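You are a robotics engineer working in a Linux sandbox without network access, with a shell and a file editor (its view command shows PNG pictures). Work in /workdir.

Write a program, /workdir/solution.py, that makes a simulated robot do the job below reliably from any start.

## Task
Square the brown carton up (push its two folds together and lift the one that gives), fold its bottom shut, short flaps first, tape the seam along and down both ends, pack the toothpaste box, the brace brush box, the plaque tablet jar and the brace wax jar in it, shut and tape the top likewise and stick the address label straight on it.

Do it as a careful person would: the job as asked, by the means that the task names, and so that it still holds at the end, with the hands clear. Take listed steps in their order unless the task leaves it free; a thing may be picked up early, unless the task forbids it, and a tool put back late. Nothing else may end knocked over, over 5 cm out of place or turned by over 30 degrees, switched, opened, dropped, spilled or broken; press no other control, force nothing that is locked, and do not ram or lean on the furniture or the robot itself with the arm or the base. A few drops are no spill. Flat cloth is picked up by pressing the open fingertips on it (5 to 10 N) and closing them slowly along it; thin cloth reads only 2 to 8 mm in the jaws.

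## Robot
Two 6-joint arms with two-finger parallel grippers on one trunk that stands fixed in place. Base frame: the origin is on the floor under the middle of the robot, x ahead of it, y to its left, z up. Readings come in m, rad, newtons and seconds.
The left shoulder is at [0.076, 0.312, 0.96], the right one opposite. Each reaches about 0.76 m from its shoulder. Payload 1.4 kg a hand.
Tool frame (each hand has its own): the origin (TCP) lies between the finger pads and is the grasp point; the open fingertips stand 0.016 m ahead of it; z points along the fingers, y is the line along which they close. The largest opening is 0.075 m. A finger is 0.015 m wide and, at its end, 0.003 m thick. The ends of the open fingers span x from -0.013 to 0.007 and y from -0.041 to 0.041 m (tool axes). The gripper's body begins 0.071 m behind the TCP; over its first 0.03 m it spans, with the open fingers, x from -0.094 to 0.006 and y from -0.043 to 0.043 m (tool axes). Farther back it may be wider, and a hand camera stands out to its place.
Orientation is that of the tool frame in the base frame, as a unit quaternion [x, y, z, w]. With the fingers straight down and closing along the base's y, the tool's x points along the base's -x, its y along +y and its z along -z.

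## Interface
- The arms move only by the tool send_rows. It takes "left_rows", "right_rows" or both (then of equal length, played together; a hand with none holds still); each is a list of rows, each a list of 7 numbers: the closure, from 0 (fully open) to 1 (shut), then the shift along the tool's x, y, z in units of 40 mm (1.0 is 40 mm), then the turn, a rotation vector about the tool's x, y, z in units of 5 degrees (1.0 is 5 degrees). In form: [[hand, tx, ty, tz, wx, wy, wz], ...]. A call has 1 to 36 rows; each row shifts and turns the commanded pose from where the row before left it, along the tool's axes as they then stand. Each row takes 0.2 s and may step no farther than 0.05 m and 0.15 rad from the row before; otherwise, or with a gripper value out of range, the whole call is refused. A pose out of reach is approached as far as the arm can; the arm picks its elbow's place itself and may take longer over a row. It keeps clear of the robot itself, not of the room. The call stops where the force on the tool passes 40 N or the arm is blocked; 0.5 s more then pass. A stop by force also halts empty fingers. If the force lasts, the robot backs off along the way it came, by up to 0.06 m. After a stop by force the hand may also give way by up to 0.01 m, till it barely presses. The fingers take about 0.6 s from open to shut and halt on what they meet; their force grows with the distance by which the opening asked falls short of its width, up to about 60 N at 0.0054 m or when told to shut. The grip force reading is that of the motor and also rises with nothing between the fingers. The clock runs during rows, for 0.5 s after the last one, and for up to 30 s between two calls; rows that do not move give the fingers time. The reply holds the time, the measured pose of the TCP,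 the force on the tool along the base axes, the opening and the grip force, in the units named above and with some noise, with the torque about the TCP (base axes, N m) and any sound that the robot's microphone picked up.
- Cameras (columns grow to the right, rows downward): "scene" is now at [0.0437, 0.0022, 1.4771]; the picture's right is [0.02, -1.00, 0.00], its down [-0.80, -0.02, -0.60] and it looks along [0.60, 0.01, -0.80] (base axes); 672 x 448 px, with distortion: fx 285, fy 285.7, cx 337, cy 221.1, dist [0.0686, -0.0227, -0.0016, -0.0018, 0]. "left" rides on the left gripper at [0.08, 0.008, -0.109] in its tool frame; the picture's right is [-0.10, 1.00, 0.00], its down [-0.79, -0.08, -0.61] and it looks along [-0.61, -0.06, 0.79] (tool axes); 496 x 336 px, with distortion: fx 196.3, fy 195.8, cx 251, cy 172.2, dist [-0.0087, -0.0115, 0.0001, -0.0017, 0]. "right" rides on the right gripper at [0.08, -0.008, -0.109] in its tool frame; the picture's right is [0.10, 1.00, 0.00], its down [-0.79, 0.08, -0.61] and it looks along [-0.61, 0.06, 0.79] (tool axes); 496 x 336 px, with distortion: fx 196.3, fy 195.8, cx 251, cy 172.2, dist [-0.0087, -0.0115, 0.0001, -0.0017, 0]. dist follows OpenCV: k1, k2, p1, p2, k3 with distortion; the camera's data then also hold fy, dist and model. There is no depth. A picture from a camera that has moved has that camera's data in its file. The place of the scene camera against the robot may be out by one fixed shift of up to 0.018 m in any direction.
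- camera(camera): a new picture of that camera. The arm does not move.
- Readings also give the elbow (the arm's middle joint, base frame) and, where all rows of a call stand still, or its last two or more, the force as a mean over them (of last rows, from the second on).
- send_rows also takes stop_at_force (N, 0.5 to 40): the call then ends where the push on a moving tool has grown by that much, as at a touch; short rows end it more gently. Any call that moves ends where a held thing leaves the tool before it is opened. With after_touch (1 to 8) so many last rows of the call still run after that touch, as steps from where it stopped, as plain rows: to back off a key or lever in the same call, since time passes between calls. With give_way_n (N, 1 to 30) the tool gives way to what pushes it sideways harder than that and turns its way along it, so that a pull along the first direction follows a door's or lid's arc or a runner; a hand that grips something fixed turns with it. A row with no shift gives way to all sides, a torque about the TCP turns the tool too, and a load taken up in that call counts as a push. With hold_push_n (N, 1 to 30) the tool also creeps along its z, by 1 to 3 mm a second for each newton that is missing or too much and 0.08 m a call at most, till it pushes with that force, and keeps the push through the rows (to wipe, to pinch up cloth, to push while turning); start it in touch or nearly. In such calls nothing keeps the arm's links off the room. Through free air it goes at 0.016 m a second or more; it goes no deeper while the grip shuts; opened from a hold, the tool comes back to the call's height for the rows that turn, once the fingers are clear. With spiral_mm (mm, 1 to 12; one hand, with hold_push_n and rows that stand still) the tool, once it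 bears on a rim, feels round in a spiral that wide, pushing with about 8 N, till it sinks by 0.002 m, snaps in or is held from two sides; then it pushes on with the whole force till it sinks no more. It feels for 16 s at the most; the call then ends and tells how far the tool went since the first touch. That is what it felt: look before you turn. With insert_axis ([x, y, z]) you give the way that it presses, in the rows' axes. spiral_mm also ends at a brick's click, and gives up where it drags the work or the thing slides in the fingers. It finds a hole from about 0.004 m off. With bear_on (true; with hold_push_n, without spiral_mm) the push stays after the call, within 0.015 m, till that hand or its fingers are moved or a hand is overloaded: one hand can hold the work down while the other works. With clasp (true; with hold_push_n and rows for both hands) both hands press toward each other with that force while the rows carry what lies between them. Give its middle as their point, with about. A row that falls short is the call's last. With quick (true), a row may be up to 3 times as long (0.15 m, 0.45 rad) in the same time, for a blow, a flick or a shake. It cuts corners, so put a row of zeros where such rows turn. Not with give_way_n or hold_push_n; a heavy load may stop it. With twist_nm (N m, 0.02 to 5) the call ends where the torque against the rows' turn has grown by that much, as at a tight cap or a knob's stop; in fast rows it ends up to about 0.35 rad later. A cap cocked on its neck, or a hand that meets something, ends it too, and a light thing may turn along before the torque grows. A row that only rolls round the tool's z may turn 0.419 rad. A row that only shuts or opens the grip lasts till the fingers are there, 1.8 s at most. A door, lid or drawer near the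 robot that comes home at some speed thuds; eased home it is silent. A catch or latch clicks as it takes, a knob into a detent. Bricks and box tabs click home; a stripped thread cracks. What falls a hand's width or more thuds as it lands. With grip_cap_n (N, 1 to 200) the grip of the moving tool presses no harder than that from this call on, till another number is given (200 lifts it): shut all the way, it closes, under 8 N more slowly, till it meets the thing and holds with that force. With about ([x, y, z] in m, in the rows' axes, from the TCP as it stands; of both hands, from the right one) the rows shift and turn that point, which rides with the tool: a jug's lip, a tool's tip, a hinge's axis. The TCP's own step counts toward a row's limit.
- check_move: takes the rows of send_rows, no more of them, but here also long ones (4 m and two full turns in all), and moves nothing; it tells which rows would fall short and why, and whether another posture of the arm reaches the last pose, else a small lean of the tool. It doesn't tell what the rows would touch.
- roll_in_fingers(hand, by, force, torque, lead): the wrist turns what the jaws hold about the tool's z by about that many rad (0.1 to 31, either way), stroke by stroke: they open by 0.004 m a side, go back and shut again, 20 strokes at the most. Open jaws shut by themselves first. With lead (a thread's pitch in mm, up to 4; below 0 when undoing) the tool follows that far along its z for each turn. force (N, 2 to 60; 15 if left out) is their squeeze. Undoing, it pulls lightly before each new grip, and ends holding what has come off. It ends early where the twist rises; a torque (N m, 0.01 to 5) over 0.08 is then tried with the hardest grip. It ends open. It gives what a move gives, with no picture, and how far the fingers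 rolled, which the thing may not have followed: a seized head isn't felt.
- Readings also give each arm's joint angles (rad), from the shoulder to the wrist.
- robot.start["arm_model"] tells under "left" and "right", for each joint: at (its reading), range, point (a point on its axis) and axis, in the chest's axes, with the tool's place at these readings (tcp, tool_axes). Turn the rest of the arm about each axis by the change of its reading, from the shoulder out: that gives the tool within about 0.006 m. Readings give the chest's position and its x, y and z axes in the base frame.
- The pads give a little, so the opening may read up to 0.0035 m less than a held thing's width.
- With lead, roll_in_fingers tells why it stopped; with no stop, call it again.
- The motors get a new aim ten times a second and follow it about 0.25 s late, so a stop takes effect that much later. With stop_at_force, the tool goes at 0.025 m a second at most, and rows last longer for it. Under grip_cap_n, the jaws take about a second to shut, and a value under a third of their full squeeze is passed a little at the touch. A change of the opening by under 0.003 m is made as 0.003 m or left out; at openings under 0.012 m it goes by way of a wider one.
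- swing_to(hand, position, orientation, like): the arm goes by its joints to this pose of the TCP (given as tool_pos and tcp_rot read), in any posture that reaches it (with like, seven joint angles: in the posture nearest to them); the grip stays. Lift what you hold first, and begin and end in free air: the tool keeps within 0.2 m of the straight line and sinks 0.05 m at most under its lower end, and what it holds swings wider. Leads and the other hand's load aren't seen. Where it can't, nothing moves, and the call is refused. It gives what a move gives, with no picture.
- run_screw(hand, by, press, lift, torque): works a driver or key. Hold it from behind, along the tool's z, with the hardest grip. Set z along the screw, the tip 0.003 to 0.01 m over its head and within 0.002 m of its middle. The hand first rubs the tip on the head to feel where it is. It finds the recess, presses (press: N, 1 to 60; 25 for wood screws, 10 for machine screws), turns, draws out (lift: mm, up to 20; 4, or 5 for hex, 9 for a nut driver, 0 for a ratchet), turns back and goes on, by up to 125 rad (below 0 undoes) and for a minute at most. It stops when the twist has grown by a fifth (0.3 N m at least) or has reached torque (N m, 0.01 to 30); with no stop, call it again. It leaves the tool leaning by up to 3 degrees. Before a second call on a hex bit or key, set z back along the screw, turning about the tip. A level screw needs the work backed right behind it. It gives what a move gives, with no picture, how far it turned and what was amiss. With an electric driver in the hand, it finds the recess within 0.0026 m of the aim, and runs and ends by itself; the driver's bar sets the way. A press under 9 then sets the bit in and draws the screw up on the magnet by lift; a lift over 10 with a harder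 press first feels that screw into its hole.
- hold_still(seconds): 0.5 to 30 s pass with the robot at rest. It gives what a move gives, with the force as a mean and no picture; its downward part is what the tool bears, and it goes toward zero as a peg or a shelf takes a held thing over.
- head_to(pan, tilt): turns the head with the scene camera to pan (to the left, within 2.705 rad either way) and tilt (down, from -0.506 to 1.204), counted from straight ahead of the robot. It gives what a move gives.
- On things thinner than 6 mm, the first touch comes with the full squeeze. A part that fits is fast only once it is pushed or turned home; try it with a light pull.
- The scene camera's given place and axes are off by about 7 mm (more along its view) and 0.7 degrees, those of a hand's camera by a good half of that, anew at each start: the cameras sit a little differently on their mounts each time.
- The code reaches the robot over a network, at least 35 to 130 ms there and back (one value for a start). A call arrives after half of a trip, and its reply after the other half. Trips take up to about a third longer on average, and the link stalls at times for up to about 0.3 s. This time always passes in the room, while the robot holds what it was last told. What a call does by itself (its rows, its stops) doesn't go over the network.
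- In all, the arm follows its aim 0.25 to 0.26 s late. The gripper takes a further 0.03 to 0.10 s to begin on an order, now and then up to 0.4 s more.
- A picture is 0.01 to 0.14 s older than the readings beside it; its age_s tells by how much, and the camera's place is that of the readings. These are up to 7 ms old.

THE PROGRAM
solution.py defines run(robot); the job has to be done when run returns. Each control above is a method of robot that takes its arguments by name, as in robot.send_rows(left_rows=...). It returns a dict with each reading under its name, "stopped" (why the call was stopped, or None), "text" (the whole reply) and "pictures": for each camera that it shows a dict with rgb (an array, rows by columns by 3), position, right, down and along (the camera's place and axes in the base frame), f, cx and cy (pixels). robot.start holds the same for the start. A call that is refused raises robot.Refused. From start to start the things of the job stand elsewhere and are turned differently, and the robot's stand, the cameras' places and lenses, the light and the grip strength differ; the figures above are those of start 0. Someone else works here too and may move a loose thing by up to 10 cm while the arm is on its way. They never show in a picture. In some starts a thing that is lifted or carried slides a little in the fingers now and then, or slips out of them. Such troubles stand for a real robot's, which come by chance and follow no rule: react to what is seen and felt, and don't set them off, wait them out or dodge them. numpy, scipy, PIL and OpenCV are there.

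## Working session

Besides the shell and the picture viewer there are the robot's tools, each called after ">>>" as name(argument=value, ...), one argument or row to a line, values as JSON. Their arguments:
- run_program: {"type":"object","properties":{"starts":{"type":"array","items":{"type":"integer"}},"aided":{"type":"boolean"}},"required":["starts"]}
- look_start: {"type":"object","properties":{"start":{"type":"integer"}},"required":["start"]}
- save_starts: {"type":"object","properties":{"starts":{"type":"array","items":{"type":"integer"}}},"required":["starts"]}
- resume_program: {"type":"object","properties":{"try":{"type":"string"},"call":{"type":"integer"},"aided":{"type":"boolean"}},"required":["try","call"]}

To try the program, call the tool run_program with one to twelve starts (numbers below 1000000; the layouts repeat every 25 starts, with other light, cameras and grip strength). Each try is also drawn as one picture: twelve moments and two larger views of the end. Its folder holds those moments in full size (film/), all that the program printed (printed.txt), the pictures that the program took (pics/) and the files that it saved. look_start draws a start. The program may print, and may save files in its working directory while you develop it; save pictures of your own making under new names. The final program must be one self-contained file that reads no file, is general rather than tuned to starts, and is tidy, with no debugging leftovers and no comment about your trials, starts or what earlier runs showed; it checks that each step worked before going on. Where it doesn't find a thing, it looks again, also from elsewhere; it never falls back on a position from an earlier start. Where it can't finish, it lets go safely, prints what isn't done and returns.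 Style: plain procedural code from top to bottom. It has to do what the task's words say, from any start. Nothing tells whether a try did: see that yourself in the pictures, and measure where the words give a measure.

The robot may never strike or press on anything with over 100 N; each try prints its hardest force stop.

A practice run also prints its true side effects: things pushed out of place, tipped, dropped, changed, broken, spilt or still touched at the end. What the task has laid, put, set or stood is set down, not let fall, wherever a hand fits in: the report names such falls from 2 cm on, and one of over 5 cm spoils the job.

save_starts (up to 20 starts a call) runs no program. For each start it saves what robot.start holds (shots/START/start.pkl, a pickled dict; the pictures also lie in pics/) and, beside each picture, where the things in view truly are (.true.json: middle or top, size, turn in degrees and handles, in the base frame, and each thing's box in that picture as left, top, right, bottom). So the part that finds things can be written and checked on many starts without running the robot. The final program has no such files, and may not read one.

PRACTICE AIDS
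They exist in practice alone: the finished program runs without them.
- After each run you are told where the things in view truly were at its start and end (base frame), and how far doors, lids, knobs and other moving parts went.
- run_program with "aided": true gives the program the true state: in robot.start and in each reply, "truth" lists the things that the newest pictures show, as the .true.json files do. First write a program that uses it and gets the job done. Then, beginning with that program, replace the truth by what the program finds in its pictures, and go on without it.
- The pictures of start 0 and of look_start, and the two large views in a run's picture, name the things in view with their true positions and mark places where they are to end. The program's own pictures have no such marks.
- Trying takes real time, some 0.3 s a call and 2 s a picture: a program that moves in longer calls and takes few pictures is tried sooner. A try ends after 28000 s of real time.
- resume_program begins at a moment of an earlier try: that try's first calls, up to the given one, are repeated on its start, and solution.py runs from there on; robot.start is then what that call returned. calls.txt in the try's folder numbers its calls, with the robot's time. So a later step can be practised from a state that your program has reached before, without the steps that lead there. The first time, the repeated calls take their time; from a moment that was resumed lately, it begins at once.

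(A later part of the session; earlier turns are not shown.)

>>> resume_program(
  try="runs/065_start1",
  call=84,
  aided=true,
)

```text
start 1: the program ran to its end; ended at 199 s after 29 calls; force stops 0; side effects: none; picture: runs/067_start1/film.png
truly, at the start (base frame, m): brown carton middle [0.454, 0.01, 0.742], turned -90.0 degrees; toothpaste box middle [0.559, 0.249, 0.759], turned -91.0 degrees; brown carton inside top [0.409, 0.01, 0.813], turned -90.0 degrees; brace brush box middle [0.476, 0.251, 0.755], turned -91.0 degrees; plaque tablet jar middle [0.382, 0.292, 0.764], turned -91.0 degrees; brace wax jar middle [0.381, 0.214, 0.76], turned -91.0 degrees; address label middle [0.452, -0.475, 0.815], turned -99.0 degrees; folded teal t-shirt middle [0.444, 0.482, 0.792], turned -90.0 degrees; folded teal t-shirt middle [0.445, 0.483, 0.771], turned -89.0 degrees; label feeder middle [0.483, -0.479, 0.777], turned -99.0 degrees; folded teal t-shirt middle [0.449, 0.476, 0.75], turned -91.0 degrees; red tape gun middle [0.463, -0.299, 0.769], turned 2.0 degrees; brown carton back bottom flap middle [0.368, -0.13, 0.751], turned to 0.0 degrees (shut 90.0, open 0.0); white goods tray middle [0.461, 0.251, 0.745], turned -91.0 degrees; brown carton back wall middle [0.454, -0.13, 0.751], turned to 178.0 degrees (shut 90.0, open 0.0)
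truly, at the end (base frame, m): brown carton middle [0.407, -0.053, 0.861], turned 11.0 degrees; toothpaste box middle [0.559, 0.249, 0.759], turned -91.0 degrees; brown carton inside top [0.393, 0.018, 0.906], turned 11.0 degrees; brace brush box middle [0.476, 0.251, 0.755], turned -91.0 degrees; plaque tablet jar middle [0.382, 0.292, 0.764], turned -91.0 degrees; brace wax jar middle [0.381, 0.214, 0.76], turned -91.0 degrees; address label middle [0.452, -0.475, 0.815], turned -99.0 degrees; folded teal t-shirt middle [0.444, 0.482, 0.792], turned -90.0 degrees; folded teal t-shirt middle [0.445, 0.483, 0.771], turned -89.0 degrees; folded teal t-shirt middle [0.449, 0.476, 0.75], turned -91.0 degrees; label feeder middle [0.483, -0.479, 0.777], turned -99.0 degrees; white goods tray middle [0.461, 0.251, 0.745], turned -91.0 degrees; red tape gun middle [0.484, -0.299, 0.769], turned 2.0 degrees; brown carton front bottom flap middle [0.407, -0.052, 0.948], turned to 0.3 degrees (shut 90.0, open 0.0)
truly, parts that move: brown carton back bottom flap turns from 90 (shut) to 0 (open) degrees: 0 at the start, -1.4 to 0 on the way, -0.1 at the end; brown carton back wall turns from 90 (shut) to 0 (open) degrees: 178 at the start, 102.1 to 178 on the way, 134.4 at the end; brown carton left bottom flap turns from 90 (shut) to 0 (open) degrees: 0 at the start, 0 to 2.2 on the way, 1.4 at the end; brown carton left wall turns from 90 (shut) to 0 (open) degrees: 77.9 at the start, 14.6 to 77.9 on the way, 45.6 at the end; brown carton right bottom flap turns from 90 (shut) to 0 (open) degrees: -0 at the start, -0 to 2.3 on the way, 1.4 at the end; brown carton front bottom flap turns from 90 (shut) to 0 (open) degrees: 0.1 at the start, -1.3 to 0.3 on the way, 0.3 at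 the end; brown carton left top flap turns from 90 (shut) to 0 (open) degrees: 0.7 at the start, 0.3 to 0.7 on the way, 0.3 at the end; brown carton right wall turns from 90 (shut) to 0 (open) degrees: 77.9 at the start, 14.6 to 77.9 on the way, 45.6 at the end
[2]   sight left 51/0.42/102 [ 1 -1  3] [-0.2  0.6  0.4] [-1  1]
[4]   sight right 61/0.50/117 [-1  1  4] [-0.6 -0.  -0.4] [1 0]
[4] MARK inspected [411  20] yaw 10.3 skew 101.2 [-2 -1  1 -1] err [0 5 0] LW=78 |[339  17 861] -80 90
[4] [ 0.   0.1  0.1  3.3  2.6 -1.6] [-0.   0.1  0.   1.9 -1.5 -2.2]
[9] bend 3 6.0 25 [  0 -80 223] [ -6  93 194] [0 1 0] [ 3 -1  1] LW=52 RBF=2 |[359  14 861] -49 90
[11] bend 3 5.6 44 [  1 -60 212] [ -4  95 193] [0 2 0] [ 1 -1  0] LW=44 |[348  25 861] -41 90
[13] bend 3 4.3 60 [  4 -50 201] [ -2 100 190] [0 1 1] [ 2 -2  1] LW=42 RBF=2 |[347  32 861] -39 90
[17] bend 1 6.0 24 [-11  84 220] [  2 -73 195] [-2  2  1] [ 0 -1 -1] LBF=2 LW=47 |[345   2 862] -35 90
[19] bend 1 5.7 46 [-18  68 205] [  1 -74 194] [ 0  2 -1] [3 0 0] LBF=2 LW=41 RBF=2 |[338  -9 862] -29 90
[21] bend 1 4.2 61 [-18  50 201] [  1 -79 193] [-2  1  3] [ 0 -1  0] LBF=2 LW=37 RBF=2 |[337 -14 861] -27 90
[24] 120 [118, 122] [-3  4  5] [ 2 -2  4] LBF=2 LW=17 RBF=2 |[337  12 861] -17 90
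[26] 152 [129, 155] [-7  4 14] [ 0 -3  9] FTF=-2 LBF=2 LW=15 RBF=2 |[337  16 861] -17 90
[29]   scene ['-17/22', '-18/20', '-19/18', '-22/16', '-20/21'] 0.22
FAILED Trouble('the carton is not to be seen as it should be') ['main:1070', 'fold_short_flaps:946', 'find_carton:571', 'require:27']
```

```bash
cd /workdir && ls && wc -l dev/*.py && cat dev/core.py
```

```text
dev
pics
runs
shots
solution.py
start0
tmp
tools
    31 dev/aik.py
    34 dev/coll.py
   503 dev/core.py
    64 dev/dbg.py
     5 dev/e1.py
    26 dev/geom.py
   499 dev/job.py
    34 dev/kin.py
   274 dev/lib0.py
    27 dev/o.py
    28 dev/off.py
    19 dev/ov.py
    16 dev/sph.py
     7 dev/starts.py
   205 dev/steps.py
    28 dev/vis0.py
   108 dev/vis1.py
  1908 total
"""Square up a flat carton, tape its bottom, pack it, tape its top and label it.

Poses are (position, rotation matrix) in a calibrated frame in which the table top is level.
The carton's own axes are v (across the seam), u (along the seam) and w (toward the flaps being worked).
"""
from types import SimpleNamespace

import cv2
import numpy as np
from scipy.linalg import block_diag
from scipy.ndimage import gaussian_filter1d, maximum_filter1d, uniform_filter1d
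from scipy.spatial.transform import Rotation

S = SimpleNamespace()
SIDES = ("left", "right")
TABLE = 0.74
JAWS = 0.075
TIP = 0.016


class Trouble(Exception):
    """A step did not work out."""


def require(condition, what):
    if not condition:
        raise Trouble(what)


# ---------------------------------------------------------------- geometry

def V(*values):
    return np.array(values, float)


X, Y, Z = np.eye(3)
DOWN = np.diag([-1.0, 1.0, -1.0])


def size(v):
    return float(np.linalg.norm(v))


def unit(v):
    return np.asarray(v, float) / size(v)


def sin(degrees):
    return np.sin(np.radians(degrees))


def cos(degrees):
    return np.cos(np.radians(degrees))


def heading(v):
    return float(np.degrees(np.arctan2(v[1], v[0])))


def wrap(degrees, period=360):
    return (degrees + period / 2) % period - period / 2


def rot(axis, degrees):
    K = np.array([[0, -axis[2], axis[1]], [axis[2], 0, -axis[0]], [-axis[1], axis[0], 0]])
    return np.eye(3) + sin(degrees) * K + (1 - cos(degrees)) * K @ K


def rz(degrees):
    return rot(Z, degrees)


def turned(vector):
    return Rotation.from_rotvec(vector, degrees=True).as_matrix()


def turn_of(R):
    return Rotation.from_matrix(R).as_rotvec(degrees=True)


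def lean(azimuth, tilt, roll=0):
    """Fingers down, then tilted to point toward the azimuth, then rolled about themselves."""
    return rz(azimuth) @ rot(Y, -tilt) @ DOWN @ rz(roll)


def on_table(p, height=0.0):
    return V(p[0], p[1], TABLE + height)


def between(a, b, share, pivot):
    """A pose part way from a to b, such that the tool's point pivot goes straight."""
    R = a[1] @ turned(share * turn_of(a[1].T @ b[1]))
    return (1 - share) * (a[0] + a[1] @ pivot) + share * (b[0] + b[1] @ pivot) - R @ pivot, R


# ---------------------------------------------------------------- the arms' kinematics

LIMITS = np.array([[-148, 173], [-88, 118], [24, 175], [-88, 88], [2, 178], [-118, 118]])
STIFFNESS = np.radians([80, 80, 80, 10, 10, 10])
MIRROR = {"left": -1, "right": 1}
UPPER_ARM, FOREARM, ELBOW_KINK = 0.264, 0.2523, 13.76


def joints(side, p, R):
    """Joint angles in degrees that put the TCP at this pose."""
    s = MIRROR[side]
    wrist = p - 0.1663 * R[:, 2] - 0.044 * R[:, 0] - V(0.06, -0.3 * s, 0.96)
    azimuth = heading(wrist)
    ahead, normal = rz(azimuth).T[:2]
    pitch = wrap(heading([R[:, 2] @ ahead, -R[2, 2]]) - 65) + 65
    below = np.cross(normal, ahead * cos(pitch) - Z * sin(pitch))
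    a, b = wrist @ ahead - 0.02 - 0.074 * cos(pitch), wrist[2] + 0.074 * sin(pitch)
    bend = np.degrees(np.arccos(np.clip((a * a + b * b - UPPER_ARM ** 2 - FOREARM ** 2) / (2 * UPPER_ARM * FOREARM), -1, 1)))
    shoulder = heading([b, a]) - heading([UPPER_ARM + FOREARM * cos(bend), FOREARM * sin(bend)])
    elbow = bend + ELBOW_KINK
    return V(s * azimuth, shoulder, elbow, pitch + 90 - shoulder - elbow,
             90 - s * np.degrees(np.arcsin(np.clip(R[:, 2] @ normal, -1, 1))),
             s * heading([R[:, 0] @ below, R[:, 0] @ np.cross(R[:, 2], below)]))


def links(side, q):
    """TCP position, TCP rotation, and a point on and the direction of each joint's axis."""
    s = MIRROR[side]
    A1 = rz(s * q[0])
    A2 = A1 @ rot(Y, q[1])
    A3 = A2 @ rot(Y, q[2] - 90)
    A4 = A3 @ rot(Y, q[3])
    A5 = A4 @ rz(s * (90 - q[4]))
    R = A5 @ rot(X, s * q[5]) @ rot(Y, 90)
    points = np.cumsum([V(0.06, -0.3 * s, 0.96), A1 @ V(0.02, 0, 0), A2 @ V(0, 0, UPPER_ARM),
                        A3 @ V(0.245, 0, 0.06), A4 @ V(0.074, 0, 0), np.zeros(3)], axis=0)
    axes = np.array([s * Z, A1[:, 1], A1[:, 1], A1[:, 1], -s * A4[:, 2], s * A5[:, 0]])
    return points[-1] + R @ V(0.044, 0, 0.1663), R, points, axes


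def bent(side, p, R, change):
    """The pose after the joints have turned by a further small change."""
    q = joints(side, p, R)
    (a, A), (b, B) = links(side, q)[:2], links(side, q + change)[:2]
    return p + b - a, B @ A.T @ R


# The calibration vector: shift and turn of the scene camera, then for each arm its joint offsets,
# the shift of its foot, and shift and turn of its camera. What is known of the thing in view follows.
FIRST = {"left": 6, "right": 21}
DOUBT = np.r_[[0.009] * 3, [0.5] * 3, np.tile(np.r_[[0.25] * 3, [2.2] * 3, [0.006] * 3, [0.0035] * 3, [0.22] * 3], 2)]
N = len(DOUBT)


def true_pose(side, p, R, x=None):
    x = (S.x if x is None else x)[FIRST[side]:]
    p, R = bent(side, p, R, x[:6])
    return p + x[6:9], R


def motor_pose(side, p, R):
    x = S.x[FIRST[side]:]
    return bent(side, p - x[6:9], R, -x[:6])


def room(side, p, R):
    """Degrees left to the nearest joint limit, with nearness to the robot's trunk counted likewise."""
    p, R = motor_pose(side, p, R)
    q = joints(side, p, R)
    camera, forearm = p + R @ V(0.088, 0, -0.118), links(side, q)[2][3]
    trunk = min(max(camera[0] - 0.18, camera[2] - 0.88), max(forearm[0] - 0.21, forearm[2] - 0.92),
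                max(forearm[0] - 0.17, forearm[2] - 0.96))
    return min((q - LIMITS[:, 0]).min(), (LIMITS[:, 1] - q).min(), 500 * trunk)


def loaded(side, p, R, *loads):
    """The aim at which the soft arm stands at (p, R) while it exerts the (force, point) loads."""
    points, axes = links(side, joints(side, p, R))[2:]
    torque = sum(np.cross(axes, point - points) @ force for force, point in loads)
    return bent(side, p, R, torque / STIFFNESS)


def at(side, point, R, force=None, gap=None):
    """A way point with the fingertips at a point, pushing with a force, and the jaws this far apart."""
    p = point - R[:, 2] * TIP
    if force is not None:
        p, R = loaded(side, p, R, (V(*force), point))
    return p, R, gap


# ---------------------------------------------------------------- moving

REST = {side: (V(0.24, -0.46 * s, 1.0), rz(-35 * s) @ DOWN) for side, s in MIRROR.items()}


def read_pose(side):
    return V(*S.reply[side + "_tool_pos"]), Rotation.from_quat(S.reply[side + "_tcp_rot"]).as_matrix()


def pose(side):
    return true_pose(side, *read_pose(side))


def aim(side):
    return true_pose(side, *S.aim[side])


def tips(side):
    p, R = pose(side)
    return p + R[:, 2] * TIP


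def opening(side):
    return S.reply[side + "_gripper_width"]


def play(paths, **options):
    """Send equally long paths of (position, rotation, gap) for one or both hands."""
    for first in range(0, max(map(len, paths.values())), 36):
        rows, ends = {}, {}
        for side, path in paths.items():
            p, R = S.aim[side]
            rows[side + "_rows"] = []
            for q, Q, gap in path[first:first + 36]:
                q, Q = motor_pose(side, q, Q)
                row = [1 - gap / JAWS, *(R.T @ (q - p) / 0.04), *(turn_of(R.T @ Q) / 5)]
                rows[side + "_rows"].append([float(value) for value in row])
                p, R = q, Q
            ends[side] = (p, R), gap
        try:
            S.reply = S.robot.send_rows(**rows, **options)
        except S.robot.Refused as reason:
            raise Trouble(f"a move was refused ({reason})")
        short = S.reply["stopped"] or ("out of reach" in S.reply["text"] and "out of reach")
        for side, (end, gap) in ends.items():
            S.aim[side], S.gap[side] = read_pose(side) if short else end, gap
        S.heard += " ".join(line for line in S.reply["text"].splitlines() if "heard" in line)
        require(not short, f"a move was cut short ({short})")


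def travel(ways, leg, wait, options):
    """Lead the hands through their way points together; leg says how one way point leads to the next."""
    ways = {side: way if isinstance(way, list) else [way] for side, way in ways.items() if way is not None}
    now = {side: (*aim(side), S.gap[side]) for side in ways}
    paths = {side: [] for side in ways}
    for i in range(max(map(len, ways.values()))):
        legs = {}
        for side, way in ways.items():
            goal = (*way[min(i, len(way) - 1)], None)
            goal = tuple(old if new is None else new for old, new in zip(now[side], goal))
            legs[side], now[side] = leg(side, now[side], goal), goal
        count = max(int(steps) + 1 for steps, _ in legs.values())
        for side, (_, place) in legs.items():
            paths[side] += [(*place(k / count), now[side][2]) for k in range(1, count + 1)]
    play({side: path + path[-1:] * wait for side, path in paths.items()}, **options)


def go(left=None, right=None, step=0.04, turn=7.0, wait=0, **options):
    """Straight lines of each hand's working point, by at most step metres and turn degrees a row."""
    def leg(side, a, b):
        pivot = S.pivot[side]
        shift = max(size(b[0] + b[1] @ pivot - a[0] - a[1] @ pivot), size(b[0] - a[0]))
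        return max(shift / step, size(turn_of(a[1].T @ b[1])) / turn), lambda f: between(a, b, f, pivot)
    travel({"left": left, "right": right}, leg, wait, options)


def swing(left=None, right=None, wait=0, **options):
    """Straight lines in joint space, for long ways through free air."""
    def leg(side, a, b):
        q, r = joints(side, *a[:2]), joints(side, *b[:2])
        way = [links(side, q + f * (r - q))[:2] for f in np.linspace(0, 1, 9)]
        steps = max(max(size(n[0] - m[0]) / 0.043, size(turn_of(m[1].T @ n[1])) / 7.5) for m, n in zip(way, way[1:]))
        return 8 * steps, lambda f: b[:2] if f == 1 else links(side, q + f * (r - q))[:2]
    travel({"left": left, "right": right}, leg, wait, options)


def grip(side, gap, cap=None, wait=4):
    go(**{side: (None, None, gap)}, wait=wait, **({} if cap is None else {"grip_cap_n": cap}))


def rest(*sides):
    """Straight up out of the work, then out of the scene camera's view."""
    ways = {}
    for side in sides or SIDES:
        p, R = aim(side)
        if size(p - REST[side][0]) > 0.02:
            high = [V(p[0], p[1], z) for z in np.arange(p[2], 0.985, 0.02) if room(side, V(p[0], p[1], z), R) > 0]
            ways[side] = [(high[-1] if high else p, R), REST[side]]
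    if ways:
        swing(**ways)


# ---------------------------------------------------------------- seeing

def camera_pose(name, picture, x):
    p, R = V(*picture["position"]), np.array([picture["right"], picture["down"], picture["along"]], float).T
    if name == "scene":
        return p + x[:3], turned(x[3:6]) @ R
    offset, mount = S.mount[name]
    R = R @ mount.T
    p, R = true_pose(name, p - R @ offset, R, x)
    x = x[FIRST[name]:]
    return p + R @ (offset + x[9:12]), R @ turned(x[12:15]) @ mount


def develop(name, picture):
    """The undistorted picture with its camera's calibrated pose. Its log colours make shading additive."""
    K = np.array([[picture["f"], 0, picture["cx"]], [0, picture["fy"], picture["cy"]], [0, 0, 1]])
    rgb = cv2.undistort(np.ascontiguousarray(picture["rgb"]), K, np.array(picture["dist"], float))
    p, R = camera_pose(name, picture, S.x)
    return SimpleNamespace(name=name, picture=picture, rgb=rgb, log=np.log(rgb.astype(np.float32) + 8), K=K, p=p, R=R)


def look(name):
    return develop(name, S.robot.camera(camera=name)["pictures"][name])


def pixels(view, points, camera=None):
    p, R = camera or (view.p, view.R)
    q = (points - p) @ R @ view.K.T
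    return q[..., :2] / np.maximum(q[..., 2:], 1e-3)


def on_plane(view, uv, z):
    """Where the rays through these pixels meet the level plane at z."""
    rays = np.insert(np.asarray(uv, float), 2, 1, axis=-1) @ np.linalg.inv(view.K).T @ view.R.T
    return view.p + rays * (z - view.p[2]) / np.minimum(rays[..., 2:], -1e-3)


def hidden(eye, points, quads):
    origin, a, b = quads[:, 0], quads[:, 1] - quads[:, 0], quads[:, 3] - quads[:, 0]
    normal, rays = np.cross(a, b), points - eye
    t = ((origin - eye) * normal).sum(1) / (rays @ normal.T + 1e-12)
    hit = eye + t[..., None] * rays[:, None] - origin
    s, r = (hit * a).sum(2) / (a * a).sum(1), (hit * b).sum(2) / (b * b).sum(1)
    before = (t > 0) & ((1 - t) * np.linalg.norm(rays, axis=1)[:, None] > 0.004)
    return (before & (abs(s - 0.5) < 0.52) & (abs(r - 0.5) < 0.52)).any(1)


def outline(view, shape, z, spacing):
    """Samples on the visible edges: a function giving their pixels for any z, and their normals."""
    def camera(z):
        return view.p + z[:3], turned(z[3:6]) @ view.R

    def edges(z):
        quads = shape(z[6:])
        return quads.reshape(-1, 3), np.roll(quads, -1, 1).reshape(-1, 3)

    def place(z, ahead=0.0):
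        a, b = edges(z)
        return pixels(view, a[i] + (f + ahead) * (b - a)[i], camera(z))

    (a, b), (eye, R) = edges(z), camera(z)
    counts = np.linalg.norm(a - b, axis=1) * view.K[0, 0] / np.linalg.norm((a + b) / 2 - eye, axis=1) / spacing
    counts = np.clip(counts, 1, 40).astype(int)
    i, f = np.repeat(np.arange(len(a)), counts), np.concatenate([(np.arange(k) + 0.5) / k for k in counts])[:, None]
    points, uv = a[i] + f * (b - a)[i], place(z)
    keep = ~hidden(eye, points, shape(z[6:])) & ((points - eye) @ R[:, 2] > 0.03)
    keep &= (uv > 2).all(1) & (uv < V(*view.log.shape[1::-1]) - 3).all(1)
    i, f, uv = i[keep], f[keep], uv[keep]
    keep = ~np.triu(np.linalg.norm(uv[:, None] - uv, axis=2) < 0.6 * spacing, 1).any(0)
    i, f = i[keep], f[keep]
    along = place(z, 0.01) - place(z)
    return place, along[:, ::-1] * [1, -1] / np.linalg.norm(along, axis=1)[:, None]


def edge_strength(view, uv, normal, reach, brown):
    """Edge strength at each half pixel along each sample's normal, and where a gripper hides it."""
    across, along = np.arange(-reach - 6, reach + 6.1, 0.5), np.arange(-4, 5)
    grid = uv[:, None, None] + across[:, None, None] * normal[:, None, None] + along[:, None] * (normal[:, ::-1] * [1, -1])[:, None, None]
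    colour = cv2.remap(view.log, grid.reshape(len(uv), -1, 2).astype(np.float32), None, cv2.INTER_LINEAR, borderValue=(2, 2, 2))
    colour = colour.reshape(len(uv), len(across), len(along), 3).mean(2)
    light, warmth = colour.mean(2), colour[..., 0] - colour[..., 2]
    both = np.stack([light, 2 * warmth], 2)
    steps = 2 * (gaussian_filter1d(both, 2, 1, order=1) - gaussian_filter1d(both, 5, 1, order=1))
    lines = 3.5 * gaussian_filter1d(both, 2.2, 1, order=2)
    e = np.sqrt((steps ** 2 + lines ** 2).sum(2))
    e = e / (e + 1.5 * uniform_filter1d(np.minimum(e, 0.03), 41, 1) + 0.004)
    e = e ** 3 * (e >= maximum_filter1d(e, 7, 1))
    dark = maximum_filter1d((warmth < 0.2) & (light < 4.4), 11, 1) & brown
    if brown:
        e = np.where(dark, 0.012, e * maximum_filter1d((warmth > 0.25) & (warmth < 1.0), 15, 1))
    return e[:, 12:-12], dark[:, 12:-12]


def fit(view, shape, mean, covariance, brown=True):
    """Match a shape's edges to a picture.

    The unknowns z are a shift and a turn of the camera followed by the shape's parameters. Many guesses
    drawn from their prior climb to the nearest edges together and the best one is refined.
    """
    root, n = np.linalg.cholesky(covariance), len(mean)
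    y, random = np.zeros(n), np.random.default_rng(0)
    for spread, blurs in ((1, (10, 7, 5, 3.5, 2.5, 2, 2)), (0.25, (5, 3.5, 2.5, 2, 1.5)), (0.05, (2, 1.5, 1.5))):
        z = mean + root @ y
        place, normal = outline(view, shape, z, 3.5 if view.name == "scene" else 6)
        if len(normal) < 15:
            return SimpleNamespace(z=mean, covariance=covariance, score=0, share=0, count=0)
        uv = place(z)
        J = np.stack([((place(z + 0.05 * column) - uv) * normal).sum(1) / 0.05 for column in root.T], 1)
        JJ = (J[:, :, None] * J[:, None]).reshape(len(J), -1)
        reach = int(min(2.5 * spread * np.median(np.linalg.norm(J, axis=1)) + 6, 60))
        strength, dark = edge_strength(view, uv, normal, reach, brown)
        offsets, rows = np.arange(strength.shape[1]) / 2 - reach, np.arange(len(uv))
        count = int(300 * spread)
        guesses = spread * random.normal(size=(count, n)) * random.uniform(0.2, 1.2, (count, 1))
        for blur in blurs:
            mass, moment = (2.5 * blur * gaussian_filter1d(t, blur, 1, mode="constant") for t in (strength, strength * offsets))
            for _ in range(3):
                k = np.clip(np.rint(2 * (guesses @ J.T + reach)).astype(int), 0, len(offsets) - 1)
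                near = mass[rows, k]
                weight = 1.2 * near / (near + 0.1) / blur ** 2
                information = (weight @ JJ).reshape(-1, n, n) + np.eye(n)
                pull = (weight * moment[rows, k] / (near + 1e-9)) @ J - y
                guesses = np.linalg.solve(information, pull[..., None])[..., 0]
        scores = 0.3 * np.log(1 + near / 0.1).sum(1) - ((guesses + y) ** 2).sum(1) / 2
        best = np.argmax(scores)
        y = y + guesses[best]
    seen = ~dark[rows, k[best]]
    hits = int((near[best] > 0.12)[seen].sum())
    return SimpleNamespace(z=mean + root @ y, covariance=root @ np.linalg.solve(information[best], root.T),
                           score=scores[best], share=hits / max(seen.sum(), 1), count=hits)


def follow(doubt):
    """Begin to estimate a new thing whose parameters are zero within these doubts."""
    S.x = np.r_[S.x[:N], np.zeros(len(doubt))]
    S.P = block_diag(S.P[:N, :N], np.diag(np.square(doubt)))


def sight(view, shape, brown=True):
    """Fit the followed thing in a view. The result's x and P are what the estimate would become (a Kalman step)."""
    view.p, view.R = camera_pose(view.name, view.picture, S.x)
    H = block_diag(np.zeros((6, N)), np.eye(len(S.x) - N))
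    for k in range(N):
        p, R = camera_pose(view.name, view.picture, S.x + 0.1 * DOUBT[k] * (np.arange(len(S.x)) == k))
        H[:6, k] = np.r_[p - view.p, turn_of(R @ view.R.T)] / (0.1 * DOUBT[k])
    noise = np.r_[[0.001] * 3, [0.05] * 3] if view.name == "scene" else np.r_[[0.0015] * 3, [0.25] * 3]
    prior = H @ S.P @ H.T + np.diag(np.r_[noise, np.full(len(S.x) - N, 1e-5)] ** 2)
    mean = np.r_[np.zeros(6), S.x[N:]]
    result = fit(view, shape, mean, prior, brown)
    gain = np.linalg.solve(prior, H @ S.P).T
    result.x, result.P = S.x + gain @ (result.z - mean), S.P - gain @ (prior - result.covariance) @ gain.T
    return result


def believe(result):
    S.x, S.P = result.x, (result.P + result.P.T) / 2


def begin(robot):
    S.robot, S.reply, S.heard = robot, robot.start, ""
    S.x, S.P = np.zeros(N), np.diag(DOUBT ** 2)
    S.aim = {side: read_pose(side) for side in SIDES}
    S.gap = {side: JAWS for side in SIDES}
    S.pivot = {side: TIP * Z for side in SIDES}
    S.mount, S.tint = {}, {}
    for side in SIDES:
        (p, R), picture = S.aim[side], robot.start["pictures"][side]
        axes = Rotation.from_matrix(np.array([picture["right"], picture["down"], picture["along"]], float).T).as_matrix()
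        S.mount[side] = R.T @ (V(*picture["position"]) - p), R.T @ axes


# ---------------------------------------------------------------- the carton's shape

WIDTH, LENGTH, BOARD = 0.14, 0.2, 0.0035
HINGE = (0.0505, 0.0467)
FLAP = (0.0705, 0.072)


def panels(skew, upper, lower):
    """Middle planes of walls and flaps in the carton's axes. upper: angles of the far, left, near and right flap."""
    a, b = WIDTH / 2 * V(sin(skew), cos(skew), 0), LENGTH / 2 * Y
    corners, quads = [a - b, a + b, b - a, -a - b], []
    for i in range(4):
        edge = unit(corners[(i + 1) % 4] - corners[i])
        inward, half = V(-edge[1], edge[0], 0), HINGE[i % 2] * Z
        p, q = corners[i] - inward * BOARD / 2, corners[(i + 1) % 4] - inward * BOARD / 2
        quads.append([p - half, q - half, q + half, p + half])
        p, q = p + 0.002 * edge, q - 0.002 * edge
        for sign, angle in ((1, upper[i]), (-1, lower)):
            flap = FLAP[i % 2] * (sign * Z * cos(angle) + inward * sin(angle))
            quads.append([p + sign * half, q + sign * half, q + sign * half + flap, p + sign * half + flap])
    return np.array(quads)


def changed(box, t):
    """The carton with its place, yaw, skew and flap angles changed by t."""
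    return SimpleNamespace(c=box.c + V(t[0], t[1], 0), yaw=box.yaw + t[2], skew=box.skew + t[3],
                           upper=box.upper + t[4:8], lower=box.lower, lying=box.lying)


def carton_quads(box):
    """box.c is the middle of the face that it rests on."""
    quads = panels(box.skew, box.upper, box.lower)
    if box.lying:
        quads = (quads - quads[6].mean(0)) @ rot(Y, -90).T + Z * BOARD / 2
    else:
        quads = quads + Z * (HINGE[0] + (BOARD / 2 if box.lower else FLAP[0]))
    return quads @ rz(box.yaw).T + box.c


def carton(c, yaw, skew, upper=(0, 0, 0, 0), lower=0, lying=False):
    return SimpleNamespace(c=on_table(c), yaw=yaw, skew=skew, upper=V(*upper), lower=lower, lying=lying)


def shape_of(box):
    return lambda t: carton_quads(changed(box, t))
```

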